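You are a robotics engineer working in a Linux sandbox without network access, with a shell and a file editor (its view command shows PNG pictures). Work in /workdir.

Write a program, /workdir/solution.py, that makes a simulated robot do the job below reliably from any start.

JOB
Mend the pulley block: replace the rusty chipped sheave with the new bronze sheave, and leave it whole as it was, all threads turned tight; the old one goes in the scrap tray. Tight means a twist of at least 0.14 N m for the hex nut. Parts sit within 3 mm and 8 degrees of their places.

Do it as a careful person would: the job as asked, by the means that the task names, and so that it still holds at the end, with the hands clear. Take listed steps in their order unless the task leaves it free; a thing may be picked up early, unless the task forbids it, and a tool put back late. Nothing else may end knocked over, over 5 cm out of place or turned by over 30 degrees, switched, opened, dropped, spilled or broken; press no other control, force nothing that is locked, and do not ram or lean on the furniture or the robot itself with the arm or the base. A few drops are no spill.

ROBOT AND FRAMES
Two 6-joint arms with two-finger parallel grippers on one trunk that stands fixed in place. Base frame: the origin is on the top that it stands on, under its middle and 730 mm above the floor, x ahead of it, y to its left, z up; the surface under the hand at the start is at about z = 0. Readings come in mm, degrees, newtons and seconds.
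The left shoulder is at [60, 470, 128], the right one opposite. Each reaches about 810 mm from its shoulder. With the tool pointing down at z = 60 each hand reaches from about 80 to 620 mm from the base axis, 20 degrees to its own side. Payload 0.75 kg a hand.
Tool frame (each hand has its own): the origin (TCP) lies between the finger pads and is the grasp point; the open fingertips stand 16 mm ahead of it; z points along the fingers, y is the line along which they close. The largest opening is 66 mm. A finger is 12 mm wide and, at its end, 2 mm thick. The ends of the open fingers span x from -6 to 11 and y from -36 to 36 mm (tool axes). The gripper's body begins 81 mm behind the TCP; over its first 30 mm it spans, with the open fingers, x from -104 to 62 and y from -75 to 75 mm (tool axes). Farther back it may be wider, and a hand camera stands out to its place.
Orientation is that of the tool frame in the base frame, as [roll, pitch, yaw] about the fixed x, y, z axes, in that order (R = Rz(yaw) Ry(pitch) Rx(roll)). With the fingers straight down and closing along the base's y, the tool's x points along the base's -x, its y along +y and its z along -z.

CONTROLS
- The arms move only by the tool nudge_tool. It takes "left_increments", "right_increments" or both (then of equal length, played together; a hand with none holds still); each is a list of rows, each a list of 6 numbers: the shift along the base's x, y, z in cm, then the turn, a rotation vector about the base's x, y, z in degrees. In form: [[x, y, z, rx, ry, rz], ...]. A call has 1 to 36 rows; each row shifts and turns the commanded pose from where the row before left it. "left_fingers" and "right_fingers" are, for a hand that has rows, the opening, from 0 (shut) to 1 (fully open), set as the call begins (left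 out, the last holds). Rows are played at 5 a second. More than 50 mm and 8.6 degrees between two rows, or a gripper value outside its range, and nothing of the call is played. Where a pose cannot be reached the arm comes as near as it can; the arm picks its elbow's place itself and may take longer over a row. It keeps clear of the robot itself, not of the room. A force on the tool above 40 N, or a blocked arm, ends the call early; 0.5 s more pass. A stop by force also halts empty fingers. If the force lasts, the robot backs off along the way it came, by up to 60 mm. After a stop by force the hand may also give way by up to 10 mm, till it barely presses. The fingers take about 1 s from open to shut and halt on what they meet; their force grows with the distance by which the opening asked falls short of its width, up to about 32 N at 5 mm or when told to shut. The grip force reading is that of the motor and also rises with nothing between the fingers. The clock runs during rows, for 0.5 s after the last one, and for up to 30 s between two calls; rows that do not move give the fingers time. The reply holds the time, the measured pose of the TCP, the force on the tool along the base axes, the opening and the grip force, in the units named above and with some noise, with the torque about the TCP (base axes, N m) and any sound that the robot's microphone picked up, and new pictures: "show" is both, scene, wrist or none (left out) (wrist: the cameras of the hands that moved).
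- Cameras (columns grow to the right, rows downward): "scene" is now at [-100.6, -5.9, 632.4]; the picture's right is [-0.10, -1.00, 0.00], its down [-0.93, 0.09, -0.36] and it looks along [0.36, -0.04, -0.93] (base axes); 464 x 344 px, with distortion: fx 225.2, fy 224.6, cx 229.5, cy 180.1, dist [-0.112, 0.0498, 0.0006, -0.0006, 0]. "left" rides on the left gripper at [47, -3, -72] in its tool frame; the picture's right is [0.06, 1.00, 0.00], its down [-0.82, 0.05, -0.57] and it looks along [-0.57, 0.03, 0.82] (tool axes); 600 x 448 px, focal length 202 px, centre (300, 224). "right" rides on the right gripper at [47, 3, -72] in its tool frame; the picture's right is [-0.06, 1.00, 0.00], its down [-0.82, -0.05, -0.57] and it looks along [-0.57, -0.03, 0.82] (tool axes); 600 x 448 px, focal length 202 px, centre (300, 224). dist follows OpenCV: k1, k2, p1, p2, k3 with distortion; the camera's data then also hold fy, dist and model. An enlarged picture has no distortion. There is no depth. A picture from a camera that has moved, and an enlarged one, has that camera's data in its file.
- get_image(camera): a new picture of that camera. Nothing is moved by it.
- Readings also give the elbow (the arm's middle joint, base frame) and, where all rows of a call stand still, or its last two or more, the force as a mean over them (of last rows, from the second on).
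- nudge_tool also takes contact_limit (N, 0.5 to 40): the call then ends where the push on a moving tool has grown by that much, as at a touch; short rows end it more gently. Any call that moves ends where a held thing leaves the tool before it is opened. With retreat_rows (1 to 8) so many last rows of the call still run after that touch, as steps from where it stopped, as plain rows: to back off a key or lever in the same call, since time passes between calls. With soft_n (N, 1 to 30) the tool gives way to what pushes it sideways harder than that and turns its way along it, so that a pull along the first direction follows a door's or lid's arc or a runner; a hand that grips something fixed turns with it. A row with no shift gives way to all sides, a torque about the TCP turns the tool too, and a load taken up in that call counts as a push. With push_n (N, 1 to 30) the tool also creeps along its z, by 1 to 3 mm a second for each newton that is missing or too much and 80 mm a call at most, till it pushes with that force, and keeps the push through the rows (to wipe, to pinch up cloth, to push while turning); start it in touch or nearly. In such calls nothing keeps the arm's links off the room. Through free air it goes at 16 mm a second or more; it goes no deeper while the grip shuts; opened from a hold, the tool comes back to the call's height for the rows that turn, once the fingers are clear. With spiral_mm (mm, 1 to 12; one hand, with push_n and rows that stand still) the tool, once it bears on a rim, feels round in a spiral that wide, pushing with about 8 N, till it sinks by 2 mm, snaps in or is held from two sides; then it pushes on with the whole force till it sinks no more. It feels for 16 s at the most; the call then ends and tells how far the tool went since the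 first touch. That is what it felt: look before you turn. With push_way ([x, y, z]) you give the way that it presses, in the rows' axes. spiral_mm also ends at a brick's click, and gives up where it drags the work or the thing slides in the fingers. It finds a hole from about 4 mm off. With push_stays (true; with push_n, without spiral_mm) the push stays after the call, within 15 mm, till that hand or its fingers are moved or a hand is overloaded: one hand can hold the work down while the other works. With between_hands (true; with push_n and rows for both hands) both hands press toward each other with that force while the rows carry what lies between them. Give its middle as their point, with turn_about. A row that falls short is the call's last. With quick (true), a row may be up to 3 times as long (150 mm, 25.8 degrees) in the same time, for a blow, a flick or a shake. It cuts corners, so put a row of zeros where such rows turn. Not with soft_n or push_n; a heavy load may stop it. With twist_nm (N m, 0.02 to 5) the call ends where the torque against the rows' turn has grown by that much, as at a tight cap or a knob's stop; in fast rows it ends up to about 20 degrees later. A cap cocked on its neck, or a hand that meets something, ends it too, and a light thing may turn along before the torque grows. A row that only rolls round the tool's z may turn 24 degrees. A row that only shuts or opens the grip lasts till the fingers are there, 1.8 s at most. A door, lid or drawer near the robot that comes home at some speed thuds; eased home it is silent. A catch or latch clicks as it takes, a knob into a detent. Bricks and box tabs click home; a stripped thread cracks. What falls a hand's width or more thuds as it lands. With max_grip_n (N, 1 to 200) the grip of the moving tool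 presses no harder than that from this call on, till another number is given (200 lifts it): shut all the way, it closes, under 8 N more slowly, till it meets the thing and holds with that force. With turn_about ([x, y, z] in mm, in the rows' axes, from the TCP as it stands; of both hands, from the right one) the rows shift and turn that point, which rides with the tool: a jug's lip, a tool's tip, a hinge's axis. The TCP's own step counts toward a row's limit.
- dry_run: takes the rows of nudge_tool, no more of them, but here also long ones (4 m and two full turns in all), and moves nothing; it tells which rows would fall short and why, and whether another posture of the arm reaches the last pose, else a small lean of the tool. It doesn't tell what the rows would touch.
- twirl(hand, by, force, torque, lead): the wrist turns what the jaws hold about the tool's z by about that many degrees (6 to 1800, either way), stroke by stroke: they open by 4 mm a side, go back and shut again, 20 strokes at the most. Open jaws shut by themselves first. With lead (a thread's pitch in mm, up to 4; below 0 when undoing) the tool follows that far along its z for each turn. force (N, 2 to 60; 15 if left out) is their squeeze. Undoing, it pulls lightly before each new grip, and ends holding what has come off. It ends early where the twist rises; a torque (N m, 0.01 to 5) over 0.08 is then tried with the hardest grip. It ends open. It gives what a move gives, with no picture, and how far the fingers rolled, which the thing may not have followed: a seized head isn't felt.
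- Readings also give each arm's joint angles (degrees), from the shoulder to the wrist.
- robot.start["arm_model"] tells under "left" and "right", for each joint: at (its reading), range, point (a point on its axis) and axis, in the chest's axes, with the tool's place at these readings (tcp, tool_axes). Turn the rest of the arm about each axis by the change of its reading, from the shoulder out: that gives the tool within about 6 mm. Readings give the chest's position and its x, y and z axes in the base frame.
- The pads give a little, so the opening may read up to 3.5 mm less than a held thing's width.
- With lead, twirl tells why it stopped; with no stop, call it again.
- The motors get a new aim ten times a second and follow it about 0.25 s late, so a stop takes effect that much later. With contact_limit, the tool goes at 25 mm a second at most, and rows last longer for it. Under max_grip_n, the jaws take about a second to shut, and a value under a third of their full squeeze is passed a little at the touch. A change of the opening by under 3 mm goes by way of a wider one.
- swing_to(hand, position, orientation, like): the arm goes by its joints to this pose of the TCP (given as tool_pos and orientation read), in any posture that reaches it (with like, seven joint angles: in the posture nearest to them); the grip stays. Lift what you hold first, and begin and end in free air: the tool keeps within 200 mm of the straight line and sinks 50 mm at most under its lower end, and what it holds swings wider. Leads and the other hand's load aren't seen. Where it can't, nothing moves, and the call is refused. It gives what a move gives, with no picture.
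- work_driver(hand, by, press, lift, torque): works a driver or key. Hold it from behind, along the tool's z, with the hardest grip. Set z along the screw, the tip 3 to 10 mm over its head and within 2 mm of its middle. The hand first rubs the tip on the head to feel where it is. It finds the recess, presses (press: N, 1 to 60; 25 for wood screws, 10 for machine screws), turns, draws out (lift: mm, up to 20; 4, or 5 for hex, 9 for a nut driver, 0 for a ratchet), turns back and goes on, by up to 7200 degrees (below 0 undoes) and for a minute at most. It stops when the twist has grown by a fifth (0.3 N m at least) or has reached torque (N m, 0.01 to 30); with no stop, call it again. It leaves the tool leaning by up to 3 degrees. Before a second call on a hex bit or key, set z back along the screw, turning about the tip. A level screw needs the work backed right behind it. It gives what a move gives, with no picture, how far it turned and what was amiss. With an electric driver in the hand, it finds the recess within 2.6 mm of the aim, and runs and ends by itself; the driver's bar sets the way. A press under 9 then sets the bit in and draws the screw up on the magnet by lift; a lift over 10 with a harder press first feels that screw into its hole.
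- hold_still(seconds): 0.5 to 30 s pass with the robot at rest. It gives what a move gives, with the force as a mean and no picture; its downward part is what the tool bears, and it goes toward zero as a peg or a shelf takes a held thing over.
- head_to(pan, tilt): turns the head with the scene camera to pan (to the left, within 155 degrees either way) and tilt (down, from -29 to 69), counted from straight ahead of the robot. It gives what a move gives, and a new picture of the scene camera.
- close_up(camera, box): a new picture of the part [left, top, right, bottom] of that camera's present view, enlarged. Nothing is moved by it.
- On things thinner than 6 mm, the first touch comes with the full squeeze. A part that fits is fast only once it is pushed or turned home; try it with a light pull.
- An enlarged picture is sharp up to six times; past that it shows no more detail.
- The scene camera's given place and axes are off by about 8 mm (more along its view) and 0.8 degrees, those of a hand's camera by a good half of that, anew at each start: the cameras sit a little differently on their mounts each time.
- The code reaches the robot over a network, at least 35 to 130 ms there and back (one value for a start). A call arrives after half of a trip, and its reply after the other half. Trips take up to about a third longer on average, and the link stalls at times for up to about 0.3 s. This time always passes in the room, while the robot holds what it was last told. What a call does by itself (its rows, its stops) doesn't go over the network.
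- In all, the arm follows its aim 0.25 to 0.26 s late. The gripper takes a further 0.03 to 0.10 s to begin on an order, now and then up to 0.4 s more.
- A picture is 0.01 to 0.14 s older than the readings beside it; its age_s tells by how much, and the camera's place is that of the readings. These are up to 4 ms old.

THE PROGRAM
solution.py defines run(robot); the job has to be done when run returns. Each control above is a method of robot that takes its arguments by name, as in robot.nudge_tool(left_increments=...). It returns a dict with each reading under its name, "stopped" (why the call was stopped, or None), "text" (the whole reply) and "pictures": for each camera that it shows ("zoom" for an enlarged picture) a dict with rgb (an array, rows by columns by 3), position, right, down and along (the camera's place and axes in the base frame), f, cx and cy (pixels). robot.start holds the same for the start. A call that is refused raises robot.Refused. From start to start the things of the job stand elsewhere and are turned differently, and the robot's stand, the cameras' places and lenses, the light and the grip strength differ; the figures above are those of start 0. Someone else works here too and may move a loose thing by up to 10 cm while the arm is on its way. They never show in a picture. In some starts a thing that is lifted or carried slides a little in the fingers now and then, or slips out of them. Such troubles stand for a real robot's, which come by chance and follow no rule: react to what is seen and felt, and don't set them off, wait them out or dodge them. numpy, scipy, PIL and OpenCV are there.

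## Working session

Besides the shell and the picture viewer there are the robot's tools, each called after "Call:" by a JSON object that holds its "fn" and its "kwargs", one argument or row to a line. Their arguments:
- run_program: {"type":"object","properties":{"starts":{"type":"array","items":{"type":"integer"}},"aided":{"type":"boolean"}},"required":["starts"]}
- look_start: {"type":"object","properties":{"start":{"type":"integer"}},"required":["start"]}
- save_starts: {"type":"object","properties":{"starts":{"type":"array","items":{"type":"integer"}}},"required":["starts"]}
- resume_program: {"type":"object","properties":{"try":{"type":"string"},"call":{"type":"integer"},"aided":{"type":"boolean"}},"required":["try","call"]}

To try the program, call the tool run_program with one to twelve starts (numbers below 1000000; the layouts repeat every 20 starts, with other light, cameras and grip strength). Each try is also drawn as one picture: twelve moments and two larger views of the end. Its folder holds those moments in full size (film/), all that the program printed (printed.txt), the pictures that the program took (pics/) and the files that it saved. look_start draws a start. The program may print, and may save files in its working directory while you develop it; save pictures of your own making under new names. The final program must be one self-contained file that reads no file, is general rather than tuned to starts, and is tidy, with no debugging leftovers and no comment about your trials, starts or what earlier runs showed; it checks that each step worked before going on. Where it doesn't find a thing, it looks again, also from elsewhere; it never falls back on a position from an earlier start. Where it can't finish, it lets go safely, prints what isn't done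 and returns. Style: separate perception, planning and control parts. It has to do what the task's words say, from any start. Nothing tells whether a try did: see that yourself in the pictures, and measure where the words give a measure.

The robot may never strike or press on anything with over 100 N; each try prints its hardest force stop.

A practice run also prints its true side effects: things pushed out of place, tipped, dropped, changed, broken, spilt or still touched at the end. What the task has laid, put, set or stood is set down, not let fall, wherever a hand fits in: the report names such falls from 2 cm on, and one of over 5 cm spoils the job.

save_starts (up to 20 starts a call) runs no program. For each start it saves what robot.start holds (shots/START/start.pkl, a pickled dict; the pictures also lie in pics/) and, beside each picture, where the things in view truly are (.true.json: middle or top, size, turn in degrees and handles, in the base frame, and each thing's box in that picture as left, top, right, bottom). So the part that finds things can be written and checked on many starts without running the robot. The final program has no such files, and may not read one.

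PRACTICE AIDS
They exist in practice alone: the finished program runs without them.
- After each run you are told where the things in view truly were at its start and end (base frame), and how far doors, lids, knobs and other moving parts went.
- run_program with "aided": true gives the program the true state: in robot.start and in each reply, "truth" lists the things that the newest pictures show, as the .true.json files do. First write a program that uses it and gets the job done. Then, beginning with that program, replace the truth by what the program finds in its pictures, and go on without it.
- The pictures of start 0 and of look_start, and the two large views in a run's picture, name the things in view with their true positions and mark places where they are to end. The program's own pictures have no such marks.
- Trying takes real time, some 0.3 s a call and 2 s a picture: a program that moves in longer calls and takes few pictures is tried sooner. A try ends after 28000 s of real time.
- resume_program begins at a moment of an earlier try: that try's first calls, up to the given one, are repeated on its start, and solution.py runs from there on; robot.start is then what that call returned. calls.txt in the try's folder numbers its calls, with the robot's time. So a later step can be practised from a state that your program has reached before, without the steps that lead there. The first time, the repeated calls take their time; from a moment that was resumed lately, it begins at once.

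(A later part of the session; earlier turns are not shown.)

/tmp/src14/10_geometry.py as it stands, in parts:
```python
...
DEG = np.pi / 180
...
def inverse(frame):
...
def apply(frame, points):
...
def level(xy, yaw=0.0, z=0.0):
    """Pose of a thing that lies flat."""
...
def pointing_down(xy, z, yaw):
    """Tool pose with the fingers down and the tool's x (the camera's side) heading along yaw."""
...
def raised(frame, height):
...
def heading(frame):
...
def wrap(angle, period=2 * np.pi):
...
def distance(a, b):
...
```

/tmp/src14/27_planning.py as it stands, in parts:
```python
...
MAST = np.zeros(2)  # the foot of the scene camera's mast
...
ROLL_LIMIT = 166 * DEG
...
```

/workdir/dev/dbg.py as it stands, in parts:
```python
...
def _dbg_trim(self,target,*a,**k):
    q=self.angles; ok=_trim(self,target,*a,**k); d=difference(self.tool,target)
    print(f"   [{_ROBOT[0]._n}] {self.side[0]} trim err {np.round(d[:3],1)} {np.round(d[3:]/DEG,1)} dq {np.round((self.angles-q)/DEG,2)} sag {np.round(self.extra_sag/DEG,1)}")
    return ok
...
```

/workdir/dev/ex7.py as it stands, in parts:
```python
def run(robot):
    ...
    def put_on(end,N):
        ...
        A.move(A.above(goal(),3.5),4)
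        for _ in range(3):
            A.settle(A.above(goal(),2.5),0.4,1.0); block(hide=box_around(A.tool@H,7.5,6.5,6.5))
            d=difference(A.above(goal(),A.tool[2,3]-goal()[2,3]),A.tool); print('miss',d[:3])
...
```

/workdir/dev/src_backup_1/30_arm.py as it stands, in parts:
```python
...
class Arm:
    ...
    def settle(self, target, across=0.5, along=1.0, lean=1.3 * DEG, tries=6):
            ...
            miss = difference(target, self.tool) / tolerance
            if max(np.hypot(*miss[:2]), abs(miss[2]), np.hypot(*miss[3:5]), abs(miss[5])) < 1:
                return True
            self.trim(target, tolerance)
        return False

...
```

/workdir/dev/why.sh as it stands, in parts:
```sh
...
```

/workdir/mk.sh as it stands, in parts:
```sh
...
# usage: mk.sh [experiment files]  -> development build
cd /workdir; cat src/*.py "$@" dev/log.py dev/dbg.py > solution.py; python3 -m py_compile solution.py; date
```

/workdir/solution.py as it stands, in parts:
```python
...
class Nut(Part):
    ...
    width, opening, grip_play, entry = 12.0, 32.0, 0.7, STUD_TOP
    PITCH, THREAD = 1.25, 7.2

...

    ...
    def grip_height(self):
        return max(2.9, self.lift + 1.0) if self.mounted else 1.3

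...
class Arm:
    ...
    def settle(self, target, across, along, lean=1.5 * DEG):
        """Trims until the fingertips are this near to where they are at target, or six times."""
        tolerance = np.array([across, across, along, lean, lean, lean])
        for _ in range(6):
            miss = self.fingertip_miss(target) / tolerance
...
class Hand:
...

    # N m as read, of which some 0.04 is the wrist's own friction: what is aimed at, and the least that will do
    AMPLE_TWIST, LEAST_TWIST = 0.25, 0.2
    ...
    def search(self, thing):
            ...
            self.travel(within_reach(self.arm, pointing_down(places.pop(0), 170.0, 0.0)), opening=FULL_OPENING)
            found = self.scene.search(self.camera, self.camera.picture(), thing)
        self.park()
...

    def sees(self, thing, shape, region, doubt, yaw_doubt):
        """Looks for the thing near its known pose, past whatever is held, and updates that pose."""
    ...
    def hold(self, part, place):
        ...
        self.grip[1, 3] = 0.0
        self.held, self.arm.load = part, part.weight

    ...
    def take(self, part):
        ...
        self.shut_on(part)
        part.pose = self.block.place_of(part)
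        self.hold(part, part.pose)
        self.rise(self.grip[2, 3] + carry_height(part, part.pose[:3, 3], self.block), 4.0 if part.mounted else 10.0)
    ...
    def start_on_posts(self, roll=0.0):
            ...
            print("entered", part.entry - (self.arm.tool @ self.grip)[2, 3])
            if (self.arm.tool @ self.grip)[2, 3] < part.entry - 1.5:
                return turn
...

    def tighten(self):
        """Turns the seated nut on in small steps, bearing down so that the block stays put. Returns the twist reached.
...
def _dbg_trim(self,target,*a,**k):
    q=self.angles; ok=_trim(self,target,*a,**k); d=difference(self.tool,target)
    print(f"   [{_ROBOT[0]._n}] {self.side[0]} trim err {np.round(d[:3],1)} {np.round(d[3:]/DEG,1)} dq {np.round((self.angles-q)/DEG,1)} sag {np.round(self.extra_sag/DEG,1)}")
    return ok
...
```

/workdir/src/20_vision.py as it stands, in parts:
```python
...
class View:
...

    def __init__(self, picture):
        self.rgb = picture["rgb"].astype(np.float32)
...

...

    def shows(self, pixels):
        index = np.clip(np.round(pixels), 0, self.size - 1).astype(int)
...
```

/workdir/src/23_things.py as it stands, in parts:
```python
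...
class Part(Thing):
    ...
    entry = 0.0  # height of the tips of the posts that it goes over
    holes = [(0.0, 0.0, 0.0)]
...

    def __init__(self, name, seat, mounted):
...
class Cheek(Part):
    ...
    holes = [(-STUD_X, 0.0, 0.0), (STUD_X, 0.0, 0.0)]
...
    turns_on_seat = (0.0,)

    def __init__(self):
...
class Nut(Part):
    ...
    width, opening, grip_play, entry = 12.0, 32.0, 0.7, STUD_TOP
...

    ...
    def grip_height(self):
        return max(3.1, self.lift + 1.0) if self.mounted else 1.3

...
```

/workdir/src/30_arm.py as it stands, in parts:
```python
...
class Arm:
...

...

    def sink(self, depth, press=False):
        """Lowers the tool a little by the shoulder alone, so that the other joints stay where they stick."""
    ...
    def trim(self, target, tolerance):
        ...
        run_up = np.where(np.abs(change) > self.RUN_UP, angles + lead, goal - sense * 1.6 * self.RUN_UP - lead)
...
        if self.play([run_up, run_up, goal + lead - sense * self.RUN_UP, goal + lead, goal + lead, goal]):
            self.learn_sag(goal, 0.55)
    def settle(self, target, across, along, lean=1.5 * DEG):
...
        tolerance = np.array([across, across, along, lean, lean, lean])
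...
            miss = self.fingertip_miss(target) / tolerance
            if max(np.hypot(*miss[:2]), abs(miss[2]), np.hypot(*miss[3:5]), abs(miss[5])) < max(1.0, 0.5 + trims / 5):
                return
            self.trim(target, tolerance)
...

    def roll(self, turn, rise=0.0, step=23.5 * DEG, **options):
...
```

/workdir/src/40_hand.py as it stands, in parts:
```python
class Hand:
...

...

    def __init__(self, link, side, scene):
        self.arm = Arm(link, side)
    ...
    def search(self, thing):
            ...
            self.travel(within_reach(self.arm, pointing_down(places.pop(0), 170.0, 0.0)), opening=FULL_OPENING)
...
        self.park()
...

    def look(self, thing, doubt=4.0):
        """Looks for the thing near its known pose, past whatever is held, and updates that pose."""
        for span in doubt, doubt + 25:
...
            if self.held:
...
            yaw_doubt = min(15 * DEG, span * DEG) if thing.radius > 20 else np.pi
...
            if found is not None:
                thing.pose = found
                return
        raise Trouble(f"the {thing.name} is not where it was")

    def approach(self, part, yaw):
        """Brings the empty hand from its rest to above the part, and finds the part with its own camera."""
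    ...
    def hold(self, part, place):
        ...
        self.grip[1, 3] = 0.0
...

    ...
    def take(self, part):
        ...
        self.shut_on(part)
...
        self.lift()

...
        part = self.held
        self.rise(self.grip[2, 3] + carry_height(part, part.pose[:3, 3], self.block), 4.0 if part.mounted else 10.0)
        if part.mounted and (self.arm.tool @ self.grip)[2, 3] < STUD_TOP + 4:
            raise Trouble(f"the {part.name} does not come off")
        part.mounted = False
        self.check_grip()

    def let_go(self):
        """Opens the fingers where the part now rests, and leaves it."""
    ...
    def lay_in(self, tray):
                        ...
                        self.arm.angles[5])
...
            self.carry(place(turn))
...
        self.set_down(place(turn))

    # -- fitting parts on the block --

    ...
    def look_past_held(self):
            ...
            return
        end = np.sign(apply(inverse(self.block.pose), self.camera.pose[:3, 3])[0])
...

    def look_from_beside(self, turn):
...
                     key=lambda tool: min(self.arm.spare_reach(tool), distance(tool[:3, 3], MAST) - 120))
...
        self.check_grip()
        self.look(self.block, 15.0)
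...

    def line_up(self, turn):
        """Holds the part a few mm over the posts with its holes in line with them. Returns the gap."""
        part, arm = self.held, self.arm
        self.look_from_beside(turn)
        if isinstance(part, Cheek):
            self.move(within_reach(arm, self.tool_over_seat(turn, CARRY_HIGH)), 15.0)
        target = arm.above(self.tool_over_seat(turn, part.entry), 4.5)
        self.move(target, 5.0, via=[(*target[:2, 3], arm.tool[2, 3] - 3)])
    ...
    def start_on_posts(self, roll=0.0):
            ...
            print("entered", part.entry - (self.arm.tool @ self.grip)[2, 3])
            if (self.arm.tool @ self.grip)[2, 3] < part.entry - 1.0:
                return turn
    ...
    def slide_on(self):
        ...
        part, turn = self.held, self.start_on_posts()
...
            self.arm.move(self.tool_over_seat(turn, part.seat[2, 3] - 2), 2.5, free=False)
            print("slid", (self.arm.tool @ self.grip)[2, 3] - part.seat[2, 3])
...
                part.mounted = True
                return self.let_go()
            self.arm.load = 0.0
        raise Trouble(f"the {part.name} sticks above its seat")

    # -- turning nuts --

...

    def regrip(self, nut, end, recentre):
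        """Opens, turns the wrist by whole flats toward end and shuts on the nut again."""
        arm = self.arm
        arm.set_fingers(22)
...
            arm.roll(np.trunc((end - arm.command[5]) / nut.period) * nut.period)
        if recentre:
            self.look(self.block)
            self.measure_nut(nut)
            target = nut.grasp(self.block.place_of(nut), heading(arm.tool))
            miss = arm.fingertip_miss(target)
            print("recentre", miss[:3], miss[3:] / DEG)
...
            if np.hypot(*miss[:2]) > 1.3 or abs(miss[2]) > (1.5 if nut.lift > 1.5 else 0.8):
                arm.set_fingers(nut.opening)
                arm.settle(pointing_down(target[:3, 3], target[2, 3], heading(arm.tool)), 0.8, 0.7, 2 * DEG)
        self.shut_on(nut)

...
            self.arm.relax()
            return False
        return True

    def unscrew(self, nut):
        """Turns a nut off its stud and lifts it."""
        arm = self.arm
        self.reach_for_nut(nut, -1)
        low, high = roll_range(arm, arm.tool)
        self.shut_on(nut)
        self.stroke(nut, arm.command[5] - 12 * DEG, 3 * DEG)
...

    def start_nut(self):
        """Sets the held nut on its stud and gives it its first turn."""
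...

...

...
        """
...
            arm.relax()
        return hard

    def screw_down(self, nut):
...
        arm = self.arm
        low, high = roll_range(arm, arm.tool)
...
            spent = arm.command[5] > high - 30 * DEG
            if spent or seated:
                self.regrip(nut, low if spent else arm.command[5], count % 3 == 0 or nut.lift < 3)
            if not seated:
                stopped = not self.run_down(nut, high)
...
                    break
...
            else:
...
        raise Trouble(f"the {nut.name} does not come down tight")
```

```bash
cd /workdir && cat > /tmp/e.py <<'EOF'
from ed import *
H='src/40_hand.py'
cut(H,'    # N m as read','    def __init__','''    TIGHT = 0.17  # N m beyond the wrist's own friction; the job asks for 0.14

''')
sub(H,'''            found = self.scene.search(self.camera, self.camera.picture(), thing)''','''            found = self.scene.search(self.camera, self.camera.picture(), thing, self.camera.pose[:2, 3])''')
cut(H,'    def sees(','    def approach','''    def look(self, thing, doubt=4.0):
        """Looks for the thing near its known pose, past whatever is held, and updates that pose."""
        for span in doubt, doubt + 25:
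            view = self.camera.look_at(thing.surroundings(thing.pose, span + 4))
            if self.held:
                view.hide_behind(self.held.hull(self.arm.tool @ self.grip))
            yaw_doubt = min(15 * DEG, span * DEG) if thing.radius > 20 else np.pi
            found = self.camera.locate(view, thing.outline, thing.pose, span, min(yaw_doubt, thing.period / 2))
            if found is not None:
                thing.pose = found
                return
        raise Trouble(f"the {thing.name} is not where it was")

''')
sub('src/20_vision.py','''    def shows(self''','''    def hide_behind(self, points):
        self.hide(cv2.convexHull(self.project(points).astype(np.float32)))

    def shows(self''')
cut(H,'''        self.carry(place(turn))
        self.look(tray, 25.0)''','    # -- fitting parts','''        for doubt in 30.0, 10.0:
            self.carry(place(turn))
            seen, found = self.camera.examine(tray, tray.pose, doubt, 15 * DEG)
            if seen < 0.7:
                raise Trouble(f"the {tray.name} is not where it was")
            tray.pose = level(found[:2, 3], heading(tray.pose))
        self.set_down(place(turn))

''')
cut(H,'''        end = np.sign(apply(inverse(self.block.pose)''','''        target = arm.above(''','''        end = np.sign(apply(inverse(self.block.pose), self.camera.pose[:3, 3])[0])
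        stud = self.camera.stud(self.block.pose @ level((end * STUD_X, 0)))
        if stud is not None:
            self.block.pose = stud @ level((-end * STUD_X, 0))

    def look_from_beside(self, turn):
        """Finds the block from a place where the held part does not hide its posts."""
        part, over = self.held, self.tool_over_seat(turn, CARRY_HIGH)
        beside = max((over @ pose(step) for step in part.steps_aside),
                     key=lambda tool: min(self.arm.spare_reach(tool), distance(tool[:3, 3], MAST) - 120))
        self.travel(within_reach(self.arm, beside))
        self.check_grip()
        self.look(self.block, 15.0)
        if isinstance(part, Nut):  # the block's pose is now the cheek's, which has some play on the studs
            stud = self.camera.stud(self.block.pose @ level(part.seat[:3, 3]))
            if stud is not None:
                part.seat = raised(inverse(self.block.pose) @ stud, NUT_SEAT)

    def line_up(self, turn):
        """Holds the part a few mm over the posts with its holes in line with them. Returns the gap."""
        part, arm = self.held, self.arm
        self.look_from_beside(turn)
        if isinstance(part, Cheek):
            self.move(within_reach(arm, self.tool_over_seat(turn, CARRY_HIGH)), 15.0)
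''')
sub(H,'part.entry - 1.5:','part.entry - 1.0:')
cut(H,'''        for _ in range(3):
            self.arm.move(self.tool_over_seat''','    # -- turning nuts','''        for allowed in 2.0, 4.0, 6.0:  # mm; the part may have slid down in the fingers
            self.arm.move(self.tool_over_seat(turn, part.seat[2, 3] - 2), 2.5, free=False)
            print("slid", (self.arm.tool @ self.grip)[2, 3] - part.seat[2, 3])
            if (self.arm.tool @ self.grip)[2, 3] < part.seat[2, 3] + allowed:
                part.mounted = True
                return self.let_go()
            self.arm.load = 0.0
        raise Trouble(f"the {part.name} sticks above its seat")

''')
cut(H,'    def regrip','    def start_nut','''    def regrip(self, nut, end, recentre):
        """Opens, turns the wrist by whole flats toward end and shuts on the nut again."""
        arm = self.arm
        arm.set_fingers(22)
        if abs(end - arm.command[5]) >= nut.period:
            arm.roll(np.trunc((end - arm.command[5]) / nut.period) * nut.period)
        if recentre:
            self.look(self.block)
            self.measure_nut(nut)
            target = nut.grasp(self.block.place_of(nut), heading(arm.tool))
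            miss = arm.fingertip_miss(target)
            print("recentre", miss[:3], miss[3:] / DEG)
            if abs(miss[5]) > 3 * DEG:
                beyond = abs(arm.command[5] - miss[5]) > ROLL_LIMIT
                arm.roll(-miss[5] + beyond * np.sign(miss[5]) * nut.period)
            if np.hypot(*miss[:2]) > 1.3 or abs(miss[2]) > (1.5 if nut.lift > 1.5 else 0.8):
                arm.set_fingers(nut.opening)
                arm.settle(pointing_down(target[:3, 3], target[2, 3], heading(arm.tool)), 0.8, 0.7, 2 * DEG)
        self.shut_on(nut)

    def comes_away(self):
        """Tries the gripped nut with a light pull."""
        height, pull = self.arm.tool[2, 3], self.arm.give(6.0) + 2
        self.arm.sink(-pull, press=True)
        print("pull", pull, self.arm.tool[2, 3] - height, self.arm.reading("wrist_force"))
        if self.arm.tool[2, 3] < height + pull / 2:
            self.arm.relax()
            return False
        return True

    def unscrew(self, nut):
        """Turns a nut off its stud and lifts it."""
        arm = self.arm
        self.reach_for_nut(nut, -1)
        low, high = roll_range(arm, arm.tool)
        self.shut_on(nut)
        self.stroke(nut, arm.command[5] - 12 * DEG, 3 * DEG)
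        remaining = (nut.THREAD + 0.7 - nut.lift) / nut.PITCH * 2 * np.pi
        for count in range(24):
            remaining -= arm.command[5] - low
            if not self.stroke(nut, low):
                break
            if remaining < 0 and self.comes_away():
                self.hold(nut, level(self.block.place_of(nut)[:3, 3], 0.0, arm.tool[2, 3] - FINGERTIP - 1))
                return self.lift()
            self.regrip(nut, high, count % 3 == 0 or remaining < high - low)
        raise Trouble(f"the {nut.name} does not come off")

''')
cut(H,'''        part.pose = self.block.place_of(part)
        self.hold(part, part.pose)''','    def let_go','''        self.hold(part, self.block.place_of(part))
        self.lift()

    def lift(self):
        """Raises the part just gripped until it is clear of everything."""
        part = self.held
        self.rise(self.grip[2, 3] + carry_height(part, part.pose[:3, 3], self.block), 4.0 if part.mounted else 10.0)
        if part.mounted and (self.arm.tool @ self.grip)[2, 3] < STUD_TOP + 4:
            raise Trouble(f"the {part.name} does not come off")
        part.mounted = False
        self.check_grip()

''')
sub(H,'self.held, self.arm.load = part, part.weight','self.held, self.arm.load, part.pose = part, part.weight, place')
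cut(H,'    def tighten(',None,'''    def pull_round(self, nut):
        """A short turn of the seated nut, bearing down so that the block stays put. Tells whether the twist got high.

        The twist either ends the turn or, in a weak grip, forces the fingers apart. Fingertips that
        rub on the cheek would add to it, so it counts only if they are clear.
        """
        arm, width = self.arm, self.arm.opening
        arm.sink(arm.give(9.0), press=True)
        stopped = not self.stroke(nut, arm.command[5] + 20 * DEG, 5 * DEG, twist_nm=self.TIGHT)
        hard = (stopped or arm.opening > width + 0.6) and arm.tool[2, 3] > NUT_SEAT + FINGERTIP + 1.0
        if not stopped:
            arm.relax()
        return hard

    def screw_down(self, nut):
        """Runs the gripped nut down its thread, and pulls it round until it has twice taken the twist and hardly yields."""
        arm = self.arm
        low, high = roll_range(arm, arm.tool)
        seated, jams, hard_pulls, turn = False, 0, 0, 0.0
        for count in range(36):
            spent = arm.command[5] > high - 30 * DEG
            if spent or seated:
                self.regrip(nut, low if spent else arm.command[5], count % 3 == 0 or nut.lift < 3)
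            if not seated:
                stopped = not self.run_down(nut, high)
                seated = stopped and nut.lift < 2
                jams = jams + 1 if stopped else 0
                if jams > 3:
                    break
            elif hard_pulls >= 2 and abs(wrap(heading(nut.seat) - turn, nut.period)) < 6 * DEG and nut.lift < 2.5:
                return self.withdraw()
            else:
                turn, start = heading(nut.seat), arm.command[5]
                hard = self.pull_round(nut)
                hard_pulls += hard
                seated = hard or arm.command[5] < start + 19 * DEG
        raise Trouble(f"the {nut.name} does not come down tight")
''')
T='src/23_things.py'
sub(T,'PITCH, THREAD = 1.25, 7.2','''steps_aside = [(-25.0, 0.0, 0.0)]
    PITCH, THREAD = 1.25, 7.5''')
sub(T,'''    holes = [(0.0, 0.0, 0.0)]
''','''    holes = [(0.0, 0.0, 0.0)]
    steps_aside = [(0.0, 0.0, 0.0)]  # moves of the tool after which the camera sees past it to its posts
''')
sub(T,'''    turns_on_seat = (0.0,)
''','''    steps_aside = [(-22.0, -66.0, 0.0), (-22.0, 66.0, 0.0)]
    turns_on_seat = (0.0,)
''')
sub(T,'max(2.9, self.lift + 1.0)','max(3.1, self.lift + 1.0)')
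A='src/30_arm.py'
sub(A,'''    def sink(self''','''    def give(self, force):
        """By how much (mm) the tool must be sent beyond what it touches to press on it with about this force."""
        return force * (distance(self.tool[:3, 3], self.chain.shoulder) / 430) ** 2

    def sink(self''')
sub(A,'''        """Trims until the fingertips are this near to where they are at target, or six times."""
        tolerance = np.array([across, across, along, lean, lean, lean])
        for _ in range(6):''','''        """Trims until the fingertips are this near to where they are at target; less near, the longer it takes."""
        tolerance = np.array([across, across, along, lean, lean, lean])
        for trims in range(12):''')
sub(A,'''abs(miss[5])) < 1:
                return
            self.trim(target, tolerance)
''','''abs(miss[5])) < max(1.0, 0.5 + trims / 5):
                return
            self.trim(target, tolerance)
        raise Trouble(f"the {self.side} hand does not get to its place")
''')
sub(A,'''        if self.play([run_up, run_up,''','''        print("goal", *np.round(np.r_[angles, goal, sense * DEG, self.extra_sag, self.band(angles)] / DEG, 2), self.load)
        if self.play([run_up, run_up,''')
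sub('dev/dbg.py','dq {np.round((self.angles-q)/DEG,1)}','dq {np.round((self.angles-q)/DEG,2)}')
EOF
PYTHONPATH=$PYTHONPATH:dev python3 /tmp/e.py; sed -i 's#grep -B${2:-14} -A${3:-5} -E "^While|^Trace" /workdir/runs/$1/out.txt#grep -v ^goal /workdir/runs/$1/out.txt | grep -B${2:-14} -A${3:-5} -E "^While|^Trace"#' dev/why.sh; python3 dev/lint.py && ./mk.sh
```

```text
unused local roll_range angles
unknown attrs ['Refused']
never used []
long lines 12
constructed ['take off the first nut', 'take off the second nut', 'take off the upper cheek', 'put the rusty sheave in the scrap tray', 'put on the bronze sheave', 'put on the upper cheek', 'screw the first nut tight', 'screw the second nut tight']
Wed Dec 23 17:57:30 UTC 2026
```

Call:
{"fn": "run_program", "kwargs": {
  "starts": [13,14,15,16,17,18,19,10,20,28],
  "aided": true
}}

```text
start 13: the program ran to its end; ended at 720 s after 477 calls; force stops 0; side effects: none; picture: runs/016_start13/film.png
truly, at the start (base frame, mm): hook block middle [308.0, -81.0, 26.0], turned -42.0 degrees; new bronze sheave middle [55.0, 229.0, 10.0], turned 142.0 degrees; upper cheek middle [272.0, -52.0, 35.0], turned -42.0 degrees; hex nut middle [238.0, -21.0, 44.0], turned -42.0 degrees; hex nut middle [306.0, -82.0, 44.0], turned -42.0 degrees; rusty chipped sheave middle [272.0, -52.0, 17.0], turned -42.0 degrees; scrap top [318.0, -283.0, 4.0], turned -92.0 degrees; spanner middle [359.0, 101.0, 4.0], turned -9.0 degrees; scrap tray middle [318.0, -283.0, 13.0], turned -92.0 degrees; pulley block leaflet middle [617.0, -109.0, 133.0], turned -99.0 degrees
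truly, at the end (base frame, mm): hook block middle [303.0, -86.0, 26.0], turned -46.0 degrees; new bronze sheave middle [269.0, -53.0, 17.0], turned -170.0 degrees; upper cheek middle [269.0, -53.0, 34.0], turned -45.0 degrees; hex nut middle [237.0, -21.0, 44.0], turned -127.0 degrees; hex nut middle [302.0, -86.0, 44.0], turned 115.0 degrees; rusty chipped sheave middle [316.0, -282.0, 14.0], turned -48.0 degrees; scrap top [318.0, -283.0, 4.0], turned -92.0 degrees; scrap tray middle [318.0, -283.0, 13.0], turned -92.0 degrees; spanner middle [359.0, 101.0, 4.0], turned -9.0 degrees; hank of rope middle [670.0, 380.0, 44.0], turned -78.0 degrees; pulley block leaflet middle [617.0, -109.0, 133.0], turned -99.0 degrees
The pulley block is mended.

start 14: the program ran to its end; ended at 407 s after 287 calls; force stops 0; side effects: none; picture: runs/016_start14/film.png
truly, at the start (base frame, mm): hook block middle [178.0, -184.0, 26.0], turned -141.0 degrees; new bronze sheave middle [272.0, 158.0, 10.0], turned -124.0 degrees; upper cheek middle [213.0, -154.0, 35.0], turned -141.0 degrees; hex nut middle [249.0, -125.0, 44.0], turned -141.0 degrees; hex nut middle [177.0, -182.0, 44.0], turned -141.0 degrees; rusty chipped sheave middle [213.0, -154.0, 17.0], turned -141.0 degrees; scrap top [390.0, -168.0, 4.0], turned 155.0 degrees; scrap tray middle [390.0, -168.0, 13.0], turned 155.0 degrees; hank of rope middle [720.0, 330.0, 44.0], turned -78.0 degrees
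truly, at the end (base frame, mm): hook block middle [178.0, -185.0, 26.0], turned -141.0 degrees; new bronze sheave middle [272.0, 158.0, 10.0], turned -124.0 degrees; upper cheek middle [204.0, -23.0, 6.0], turned -141.0 degrees; hex nut middle [291.0, -57.0, 3.0], turned 53.0 degrees; rusty chipped sheave middle [329.0, -291.0, 10.0], turned 107.0 degrees; scrap top [390.0, -168.0, 4.0], turned 155.0 degrees; scrap tray middle [390.0, -168.0, 13.0], turned 155.0 degrees; spanner middle [389.0, 34.0, 4.0], turned 31.0 degrees
ave in the scrap tray: the scrap tray is not where it was.
While trying to put the rusty sheave in the scrap tray: the rusty sheave is not where it was.
While trying to put the rusty sheave in the scrap tray: the scrap tray is not where it was.
Not done: put the rusty sheave in the scrap tray; put on the bronze sheave; put on the upper cheek; screw the first nut tight; screw the second nut tight.

start 15: the program ran to its end; ended at 694 s after 444 calls; force stops 0; side effects: none; picture: runs/016_start15/film.png
truly, at the start (base frame, mm): hook block middle [173.0, -12.0, 26.0], turned -59.0 degrees; new bronze sheave middle [100.0, 297.0, 10.0], turned 7.0 degrees; upper cheek middle [147.0, 27.0, 35.0], turned -59.0 degrees; scrap top [241.0, -260.0, 4.0], turned -110.0 degrees; pulley block leaflet middle [478.0, -4.0, 133.0], turned -89.0 degrees; scrap tray middle [241.0, -260.0, 13.0], turned -110.0 degrees; spanner middle [197.0, 143.0, 4.0], turned 5.0 degrees
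truly, at the end (base frame, mm): hook block middle [173.0, -13.0, 26.0], turned -64.0 degrees; upper cheek middle [151.0, 27.0, 34.0], turned -64.0 degrees; hex nut middle [131.0, 70.0, 44.0], turned 31.0 degrees; rusty chipped sheave middle [240.0, -261.0, 14.0], turned -60.0 degrees; scrap top [241.0, -260.0, 4.0], turned -110.0 degrees; scrap tray middle [241.0, -260.0, 13.0], turned -110.0 degrees; spanner middle [197.0, 143.0, 4.0], turned 5.0 degrees; hank of rope middle [620.0, 430.0, 44.0], turned -78.0 degrees; pulley block leaflet middle [478.0, -4.0, 133.0], turned -89.0 degrees
The pulley block is mended.

start 16: the program ran to its end; ended at 689 s after 466 calls; force stops 0; side effects: none; picture: runs/016_start16/film.png
truly, at the start (base frame, mm): hook block middle [252.0, 43.0, 26.0], turned -124.0 degrees; new bronze sheave middle [287.0, 393.0, 10.0], turned -153.0 degrees; upper cheek middle [276.0, 82.0, 35.0], turned -124.0 degrees; hex nut middle [302.0, 121.0, 44.0], turned -124.0 degrees; hex nut middle [250.0, 44.0, 44.0], turned -124.0 degrees; rusty chipped sheave middle [276.0, 82.0, 17.0], turned -124.0 degrees; scrap top [275.0, -199.0, 4.0], turned -60.0 degrees; scrap tray middle [275.0, -199.0, 13.0], turned -60.0 degrees; pulley block leaflet middle [570.0, -79.0, 133.0], turned -86.0 degrees; spanner middle [278.0, 224.0, 4.0], turned -15.0 degrees
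truly, at the end (base frame, mm): hook block middle [249.0, 45.0, 26.0], turned -125.0 degrees; new bronze sheave middle [275.0, 85.0, 17.0], turned 111.0 degrees; upper cheek middle [274.0, 84.0, 35.0], turned -125.0 degrees; hex nut middle [300.0, 122.0, 44.0], turned -171.0 degrees; hex nut middle [248.0, 47.0, 44.0], turned 98.0 degrees; rusty chipped sheave middle [276.0, -200.0, 14.0], turned -163.0 degrees; scrap top [275.0, -199.0, 4.0], turned -60.0 degrees; spanner middle [278.0, 224.0, 4.0], turned -15.0 degrees; scrap tray middle [275.0, -199.0, 13.0], turned -60.0 degrees; hank of rope middle [620.0, 480.0, 44.0], turned -78.0 degrees; pulley block leaflet middle [570.0, -79.0, 133.0], turned -86.0 degrees
The pulley block is mended.

start 17: the program ran to its end; ended at 392 s after 261 calls; force stops 0; side effects: none; picture: runs/016_start17/film.png
truly, at the start (base frame, mm): hook block middle [147.0, -119.0, 26.0], turned -98.0 degrees; new bronze sheave middle [218.0, 246.0, 10.0], turned 88.0 degrees; upper cheek middle [152.0, -73.0, 35.0], turned -98.0 degrees; rusty chipped sheave middle [152.0, -73.0, 17.0], turned -98.0 degrees; scrap top [304.0, -258.0, 4.0], turned -94.0 degrees; spanner middle [415.0, 25.0, 4.0], turned -16.0 degrees; scrap tray middle [304.0, -258.0, 13.0], turned -94.0 degrees; pulley block leaflet middle [686.0, -100.0, 133.0], turned -90.0 degrees
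truly, at the end (base frame, mm): hook block middle [148.0, -117.0, 26.0], turned -98.0 degrees; new bronze sheave middle [153.0, -70.0, 17.0], turned 48.0 degrees; upper cheek middle [259.0, -71.0, 10.0], turned -99.0 degrees; hex nut middle [224.0, -169.0, 3.0], turned 119.0 degrees; rusty chipped sheave middle [314.0, -261.0, 14.0], turned -139.0 degrees; scrap top [304.0, -258.0, 4.0], turned -94.0 degrees; scrap tray middle [304.0, -258.0, 13.0], turned -94.0 degrees
s.
While trying to put on the upper cheek: the upper cheek is not where it was.
While trying to put on the upper cheek: the upper cheek is not where it was.
While trying to put on the upper cheek: the upper cheek is not where it was.
While trying to put on the upper cheek: the upper cheek is not where it was.
Not done: put on the upper cheek; screw the first nut tight; screw the second nut tight.

start 18: the program ran to its end; ended at 772 s after 498 calls; force stops 0; side effects: none; picture: runs/016_start18/film.png
truly, at the start (base frame, mm): hook block middle [372.0, -15.0, 26.0], turned -81.0 degrees; new bronze sheave middle [91.0, 70.0, 10.0], turned -7.0 degrees; upper cheek middle [363.0, 31.0, 35.0], turned -81.0 degrees; hex nut middle [356.0, 76.0, 44.0], turned -81.0 degrees; hex nut middle [370.0, -14.0, 44.0], turned -81.0 degrees; rusty chipped sheave middle [363.0, 31.0, 17.0], turned -81.0 degrees; scrap top [185.0, -58.0, 4.0], turned -70.0 degrees; spanner middle [238.0, 228.0, 4.0], turned -13.0 degrees; scrap tray middle [185.0, -58.0, 13.0], turned -70.0 degrees; pulley block leaflet middle [613.0, 56.0, 133.0], turned -109.0 degrees
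truly, at the end (base frame, mm): hook block middle [372.0, -17.0, 26.0], turned -83.0 degrees; new bronze sheave middle [364.0, 29.0, 17.0], turned 2.0 degrees; upper cheek middle [364.0, 28.0, 34.0], turned -83.0 degrees; hex nut middle [359.0, 75.0, 44.0], turned 167.0 degrees; hex nut middle [370.0, -17.0, 44.0], turned -164.0 degrees; rusty chipped sheave middle [185.0, -58.0, 14.0], turned -116.0 degrees; scrap top [185.0, -58.0, 4.0], turned -70.0 degrees; spanner middle [238.0, 228.0, 4.0], turned -13.0 degrees; scrap tray middle [185.0, -58.0, 13.0], turned -70.0 degrees
While trying to put on the upper cheek: the upper cheek is not where it was.
While trying to put on the upper cheek: the left arm was stopped on its way.
The pulley block is mended.

start 19: the program ran to its end; ended at 698 s after 457 calls; force stops 0; side effects: none; picture: runs/016_start19/film.png
truly, at the start (base frame, mm): hook block middle [308.0, -54.0, 26.0], turned -52.0 degrees; new bronze sheave middle [95.0, 61.0, 10.0], turned -60.0 degrees; upper cheek middle [277.0, -18.0, 35.0], turned -52.0 degrees; hex nut middle [249.0, 17.0, 44.0], turned -52.0 degrees; hex nut middle [306.0, -55.0, 44.0], turned -52.0 degrees; scrap top [280.0, -298.0, 4.0], turned -106.0 degrees; scrap tray middle [280.0, -298.0, 13.0], turned -106.0 degrees; spanner middle [301.0, 91.0, 4.0], turned -1.0 degrees; pulley block leaflet middle [579.0, -14.0, 133.0], turned -79.0 degrees
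truly, at the end (base frame, mm): hook block middle [305.0, -55.0, 26.0], turned -55.0 degrees; upper cheek middle [276.0, -18.0, 34.0], turned -55.0 degrees; hex nut middle [250.0, 20.0, 44.0], turned -136.0 degrees; hex nut middle [303.0, -56.0, 44.0], turned 104.0 degrees; rusty chipped sheave middle [278.0, -297.0, 14.0], turned -62.0 degrees; scrap top [280.0, -298.0, 4.0], turned -106.0 degrees; scrap tray middle [280.0, -298.0, 13.0], turned -106.0 degrees; spanner middle [301.0, 91.0, 4.0], turned -1.0 degrees; hank of rope middle [670.0, 380.0, 44.0], turned -78.0 degrees
The pulley block is mended.

start 10: the program ran to its end; ended at 984 s after 681 calls; force stops 0; side effects: none; picture: runs/016_start10/film.png
truly, at the start (base frame, mm): hook block middle [207.0, 92.0, 26.0], turned -92.0 degrees; new bronze sheave middle [316.0, 58.0, 10.0], turned -137.0 degrees; upper cheek middle [207.0, 138.0, 35.0], turned -92.0 degrees; hex nut middle [208.0, 184.0, 44.0], turned -92.0 degrees; hex nut middle [205.0, 92.0, 44.0], turned -92.0 degrees; scrap top [156.0, -143.0, 4.0], turned -78.0 degrees; spanner middle [356.0, 254.0, 4.0], turned -23.0 degrees; scrap tray middle [156.0, -143.0, 13.0], turned -78.0 degrees; hank of rope middle [670.0, 530.0, 44.0], turned -78.0 degrees; pulley block leaflet middle [616.0, 107.0, 133.0], turned -94.0 degrees
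truly, at the end (base frame, mm): hook block middle [200.0, 96.0, 26.0], turned -109.0 degrees; upper cheek middle [213.0, 141.0, 35.0], turned -109.0 degrees; hex nut middle [228.0, 184.0, 44.0], turned 175.0 degrees; rusty chipped sheave middle [157.0, -142.0, 14.0], turned -124.0 degrees; scrap top [156.0, -143.0, 4.0], turned -78.0 degrees; spanner middle [356.0, 254.0, 4.0], turned -23.0 degrees; scrap tray middle [156.0, -143.0, 13.0], turned -78.0 degrees; hank of rope middle [670.0, 530.0, 44.0], turned -78.0 degrees; pulley block leaflet middle [616.0, 107.0, 133.0], turned -94.0 degrees
re it was.
While trying to put the rusty sheave in the scrap tray: the rusty sheave is not where it was.
While trying to put the rusty sheave in the scrap tray: the scrap tray is not where it was.
While trying to put the rusty sheave in the scrap tray: the scrap tray is not where it was.
While trying to screw the first nut tight: the first nut does not come down tight.
The pulley block is mended.

start 20: the program ran to its end; ended at 1229 s after 928 calls; force stops 0; side effects: none; picture: runs/016_start20/film.png
truly, at the start (base frame, mm): hook block middle [125.0, 39.0, 26.0], turned -77.0 degrees; new bronze sheave middle [305.0, -16.0, 10.0], turned -66.0 degrees; upper cheek middle [112.0, 84.0, 35.0], turned -77.0 degrees; scrap top [190.0, -181.0, 4.0], turned -59.0 degrees; spanner middle [336.0, 217.0, 4.0], turned -6.0 degrees; pulley block leaflet middle [552.0, 92.0, 133.0], turned -89.0 degrees; scrap tray middle [190.0, -181.0, 13.0], turned -59.0 degrees; hank of rope middle [620.0, 480.0, 44.0], turned -78.0 degrees
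truly, at the end (base frame, mm): hook block middle [135.0, 15.0, 26.0], turned -109.0 degrees; new bronze sheave middle [149.0, 60.0, 17.0], turned -118.0 degrees; upper cheek middle [149.0, 59.0, 35.0], turned -110.0 degrees; hex nut middle [133.0, 16.0, 44.0], turned -79.0 degrees; rusty chipped sheave middle [189.0, -179.0, 14.0], turned -73.0 degrees; scrap top [190.0, -181.0, 4.0], turned -59.0 degrees; spanner middle [336.0, 217.0, 4.0], turned -6.0 degrees; scrap tray middle [190.0, -181.0, 13.0], turned -59.0 degrees; hank of rope middle [620.0, 480.0, 44.0], turned -78.0 degrees; pulley block leaflet middle [552.0, 92.0, 133.0], turned -89.0 degrees
t.
While trying to screw the first nut tight: the first nut does not come down tight.
While trying to screw the first nut tight: the first nut does not come down tight.
While trying to screw the first nut tight: the first nut does not come down tight.
While trying to screw the first nut tight: the first nut does not come down tight.
Not done: screw the first nut tight; screw the second nut tight.

start 28: the program ran to its end; ended at 196 s after 125 calls; force stops 0; side effects: none; picture: runs/016_start28/film.png
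truly, at the start (base frame, mm): hook block middle [406.0, -119.0, 26.0], turned -99.0 degrees; new bronze sheave middle [301.0, 128.0, 10.0], turned -165.0 degrees; upper cheek middle [411.0, -73.0, 35.0], turned -99.0 degrees; hex nut middle [418.0, -27.0, 44.0], turned -99.0 degrees; hex nut middle [404.0, -118.0, 44.0], turned -99.0 degrees; rusty chipped sheave middle [411.0, -73.0, 17.0], turned -99.0 degrees; scrap top [184.0, -128.0, 4.0], turned -84.0 degrees; spanner middle [221.0, 39.0, 4.0], turned -5.0 degrees; scrap tray middle [184.0, -128.0, 13.0], turned -84.0 degrees; pulley block leaflet middle [631.0, -243.0, 133.0], turned -76.0 degrees
truly, at the end (base frame, mm): hook block middle [406.0, -118.0, 26.0], turned -99.0 degrees; new bronze sheave middle [301.0, 128.0, 10.0], turned -165.0 degrees; upper cheek middle [411.0, -72.0, 35.0], turned -99.0 degrees; hex nut middle [421.0, -20.0, 47.0], turned 147.0 degrees; hex nut middle [404.0, -117.0, 44.0], turned -99.0 degrees; rusty chipped sheave middle [411.0, -71.0, 17.0], turned -99.0 degrees; scrap top [184.0, -128.0, 4.0], turned -84.0 degrees; scrap tray middle [184.0, -128.0, 13.0], turned -84.0 degrees; pulley block leaflet middle [631.0, -243.0, 133.0], turned -76.0 degrees; spanner middle [221.0, 39.0, 4.0], turned -5.0 degrees
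n its stud.
While trying to take off the first nut: the first nut is not seen on its stud.
While trying to take off the first nut: the first nut is not seen on its stud.
Not done: take off the first nut; take off the second nut; take off the upper cheek; put the rusty sheave in the scrap tray; put on the bronze sheave; put on the upper cheek; screw the first nut tight; screw the second nut tight.
```

```bash
cd /workdir; grep -h ^While runs/016_start{14,10}/out.txt; dev/why.sh 016_start14 4 0 | head -30; dev/why.sh 016_start17 10 1 | head -42; dev/why.sh 016_start18 7 2;  dev/why.sh 016_start28 9 1 | head -30
```

```text
While trying to put the rusty sheave in the scrap tray: the scrap tray is not where it was.
While trying to put the rusty sheave in the scrap tray: the scrap tray is not where it was.
While trying to put the rusty sheave in the scrap tray: the scrap tray is not where it was.
While trying to put the rusty sheave in the scrap tray: the rusty sheave is not where it was.
While trying to put the rusty sheave in the scrap tray: the scrap tray is not where it was.
While trying to put the rusty sheave in the scrap tray: the scrap tray is not where it was.
While trying to put the rusty sheave in the scrap tray: the rusty sheave is not where it was.
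While trying to put the rusty sheave in the scrap tray: the scrap tray is not where it was.
While trying to put the rusty sheave in the scrap tray: the scrap tray is not where it was.
While trying to screw the first nut tight: the first nut does not come down tight.
=== 016_start14
 [166] fit sheave n=98 share=0.94
 [166] grip rusty sheave [2.5 0.1 18.5] lean [-0.2 0.2] changed [0. -0. -0.] [-0. 0. 0.]
 [167] fit tray n=117 share=0.68
 [167] fit tray n=120 share=0.64
While trying to put the rusty sheave in the scrap tray: the scrap tray is not where it was.
--
 [200] fit sheave n=98 share=0.93
 [200] grip rusty sheave [2.7 0.1 18.9] lean [0.5 -0.3] changed [0. -0. -0.] [0. 0. 0.]
 [201] fit tray n=115 share=0.65
 [201] fit tray n=127 share=0.66
While trying to put the rusty sheave in the scrap tray: the scrap tray is not where it was.
--
 [230] fit sheave n=93 share=0.90
 [230] grip rusty sheave [1.7 -0. 18.1] lean [0.1 0.3] changed [0.1 -0. -0.1] [0. 0.2 0.]
 [231] fit tray n=118 share=0.65
 [231] fit tray n=112 share=0.61
While trying to put the rusty sheave in the scrap tray: the scrap tray is not where it was.
--
 [249] survey [('pulley block', (226.0, -146.0, 39)), ('rusty sheave', (334.0, -279.0, -169)), ('scrap tray', (407.0, -169.0, 66))] missing []
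 [250] r move to [333.7 -278.7 88.] err [-0.6 -0.5 2.] [0. -0. 0.1] F [0.8 -0.6 0.8] w 66.1 
 [251] fit sheave n=10 share=0.08
 [252] fit sheave n=21 share=0.17
While trying to put the rusty sheave in the scrap tray: the rusty sheave is not where it was.
--
 [278] fit sheave n=95 share=0.92
 [278] grip rusty sheave [0.5 0. 18.4] lean [0.1 -0.3] changed [0. -0. -0.] [0.1 0. 0.]
 [279] fit tray n=126 share=0.68
 [279] fit tray n=123 share=0.64
While trying to put the rusty sheave in the scrap tray: the scrap tray is not where it was.
=== 016_start17
 [141] r move to [164. -69.2 51.1] err [1. -0.6 -0.4] [-0.2 0. -0.] F [-2.2 -2.7 -1.1] w 40.0 
 [142] fit closed_block n=284 share=0.97
 [142] look pulley block at [163.4 -72.4] 76.7 moved [0.1 -0.3] -0.0 tool z 50.9 tilt 0.2
 [144] r move to [164.5 -69.6 86.4] err [1.2 2.1 -1.4] [0.1 0. -0.1] F [2.7 8.5 -2.6] w 23.8 
 [145] fit cheek n=267 share=0.95
 [145] fit cheek n=267 share=0.95
 [145] fit cheek n=268 share=0.95
 [145] grip upper cheek [2.8 -0. 22.5] lean [0.4 -0.1] changed [-0.1 -0. -0.1] [-0.2 -0.2 -0.]
 [146] nudge_tool t=241.6: stopped in row 9 (right hand): the held thing left the tool
 [147] r move to [336.6 -85.1 62.5] err [-53.9 9.2 2.6] [-0.5 0.3 -0.3] F [-3.4 -5.9 -2.2] w 0.0 STOP
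While trying to take off the upper cheek: the right arm was stopped on its way.
 [150] r move to [283. -75. 80.] err [0.3 0.5 -3.3] [-0.2 0.1 0.] F [1.1 2. -0.8] w 30.0 
--
 [217] l move to [166.8 -76.9 80.] err [0.2 0.3 -2.6] [0.1 -0.1 -0.1] F [1.1 -5.5 0.4] w 65.0 
 [218] l move to [300. 390. 220.] err [0.1 1.6 2.4] [0.1 0.2 -0.] F [-0.7 -0.9 -1.4] w 65.0 
STEP put on the upper cheek 339.3
 [220] fit block_with_sheave n=233 share=0.90
 [221] fit cheek n=283 share=0.75
 [222] fit cheek n=291 share=0.77
 [222] survey [('pulley block', (165.0, -71.0, 81)), ('upper cheek', (272.0, -72.0, 79))] missing []
 [223] r move to [272.2 -71.7 88.] err [-2.1 -0.9 2.6] [0.1 -0.1 -0.2] F [-2.2 -3.4 0.3] w 66.0 
 [224] fit cheek n=195 share=0.53
 [225] fit cheek n=190 share=0.52
While trying to put on the upper cheek: the upper cheek is not where it was.
 [226] r move to [300. -390. 220.] err [1.1 -0.8 1.6] [-0.1 0. 0.1] F [-0.3 1.3 -2.8] w 66.0 
STEP put on the upper cheek 349.3
 [228] fit block_with_sheave n=232 share=0.90
 [229] fit cheek n=280 share=0.74
 [230] fit cheek n=284 share=0.75
 [230] survey [('pulley block', (165.0, -71.0, 81)), ('upper cheek', (272.0, -72.0, 79))] missing []
 [231] r move to [272.4 -71.6 88.] err [-1.9 0.7 1.7] [0.1 -0. 0.1] F [1. 0.5 -0.1] w 66.0 
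 [232] fit cheek n=188 share=0.52
 [233] fit cheek n=189 share=0.52
While trying to put on the upper cheek: the upper cheek is not where it was.
 [234] r move to [300. -390. 220.] err [0.5 -0.9 -0.5] [-0.1 -0. 0.1] F [0.3 0.6 -1.9] w 66.0 
STEP put on the upper cheek 359.0
 [236] fit block_with_sheave n=232 share=0.90
 [237] fit cheek n=281 share=0.74
 [238] fit cheek n=287 share=0.76
 [238] survey [('pulley block', (165.0, -71.0, 81)), ('upper cheek', (272.0, -72.0, 79))] missing []
 [239] r move to [272.3 -71.7 88.] err [-1.3 -2.7 -0.] [-0. 0. -0.1] F [-0.6 -2.1 -0.9] w 66.0 
=== 016_start18
 [218] survey [('pulley block', (364.0, 25.0, -80)), ('upper cheek', (414.0, 231.0, -80))] missing []
 [219] l move to [414.2 231.3 88.] err [-0.7 0.8 2.5] [-0.2 -0.2 -0.] F [-3.8 2.3 -1.3] w 65.9 
 [220] fit cheek n=353 share=0.97
 [220] look upper cheek at [416. 230.9] -78.6 moved [1.9 -0.4] 1.6 tool z 90.7 tilt 0.2
 [221] l move to [414.8 228.4 35.] err [0.3 -0.2 0.5] [0.1 0.1 -0.2] F [3.9 -2.6 0.5] w 40.0 
 [222] fit cheek n=5 share=0.01
 [223] fit cheek n=92 share=0.31
While trying to put on the upper cheek: the upper cheek is not where it was.
 [226] l move to [414.8 227.9 80.] err [-0.7 0.3 -1.9] [0.1 0.2 -0.1] F [1.3 -1.1 -1.4] w 52.2 
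 [227] l move to [300. 390. 220.] err [0.6 -0.8 -1.3] [0.2 0. -0.] F [1.2 -0.6 -2.2] w 52.2 
--
 [241] l move to [449.3 159.2 63.5] err [0.8 -0.7 -2.4] [0. 0. -0.1] F [1.8 -1.4 -4.] w 23.7 
 [242] fit cheek n=261 share=0.88
 [242] fit cheek n=261 share=0.88
 [242] fit cheek n=266 share=0.90
 [242] grip upper cheek [2.8 0.1 23.] lean [-0.1 -0.] changed [-0.5 0.1 -0.4] [0. 0.1 -0.1]
 [243] nudge_tool t=379.5: stopped in row 8 (left hand): the held thing left the tool
 [244] l move to [303.2 -10.5 86.9] err [82.2 88.9 -0.8] [-0.2 -0.3 0.7] F [5.8 -7.3 1.3] w 0.0 STOP
While trying to put on the upper cheek: the left arm was stopped on its way.
 [247] l move to [300. 390. 220.] err [-1.1 0.1 -1.9] [0.1 -0.2 -0.1] F [0.4 -0.5 -1.5] w 30.0 
STEP put on the upper cheek 386.3
=== 016_start28
stroke True 3.12 63.1 -165.5 0.01 12.1
 [48] fit closed_block n=188 share=0.90
 [48] look pulley block at [411.5 -80.2] 83.5 moved [-0.3 0.6] 0.1 tool z 62.7 tilt 0.7
 [49] fit nut n=65 share=0.93
lift 3.11 3.82
 [49] nut turn 14.5
recentre [0.35 0.11 -1.36] [-0.64 0.38 -0.92]
stroke True 4.86 64.3 -165.4 0.00 12.1
stroke True 5.9 66.9 -165.4 0.02 12.1
While trying to take off the first nut: the fingers did not shut on the first nut.
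 [62] r move to [417.7 -33.7 80.] err [-0.9 -0.2 -3.3] [-0.1 0.2 0.] F [9.3 12.5 2.4] w 44.0 
--
 [84] look pulley block at [411.1 -79.2] 82.8 moved [-0. -0.1] 0.1 tool z 64.3 tilt 0.5
 [85] fit nut n=70 share=1.00
lift 6.90 6.94
 [85] nut turn 15.0
recentre [0.22 0.13 0.11] [-0.17 0.42 -1.01]
stroke True 7.5 69.5 -165.6 -0.06 12.1
 [90] fit closed_block n=186 share=0.88
 [90] look pulley block at [411.1 -79.2] 83.1 moved [0. 0.] 0.2 tool z 65.9 tilt 0.7
 [91] fit nut n=14 share=0.20
While trying to take off the first nut: the first nut is not seen on its stud.
 [94] r move to [416.7 -33.7 80.] err [-0.5 0.1 -4.8] [-0.1 0.1 0.] F [10.5 12.8 2.8] w 34.1 
--
 [98] fit closed_block n=320 share=0.90
 [98] survey [('pulley block', (411.0, -79.0, 81))] missing []
 [99] r move to [418. -33.6 88.] err [1.4 -1. -0.8] [-0.4 0.2 0.1] F [9.6 12.4 2.8] w 66.0 
 [100] fit closed_block n=319 share=0.94
 [100] look pulley block at [410.5 -79.2] 83.1 moved [-0.3 -0.2] 2.1 tool z 86.8 tilt 0.5
```

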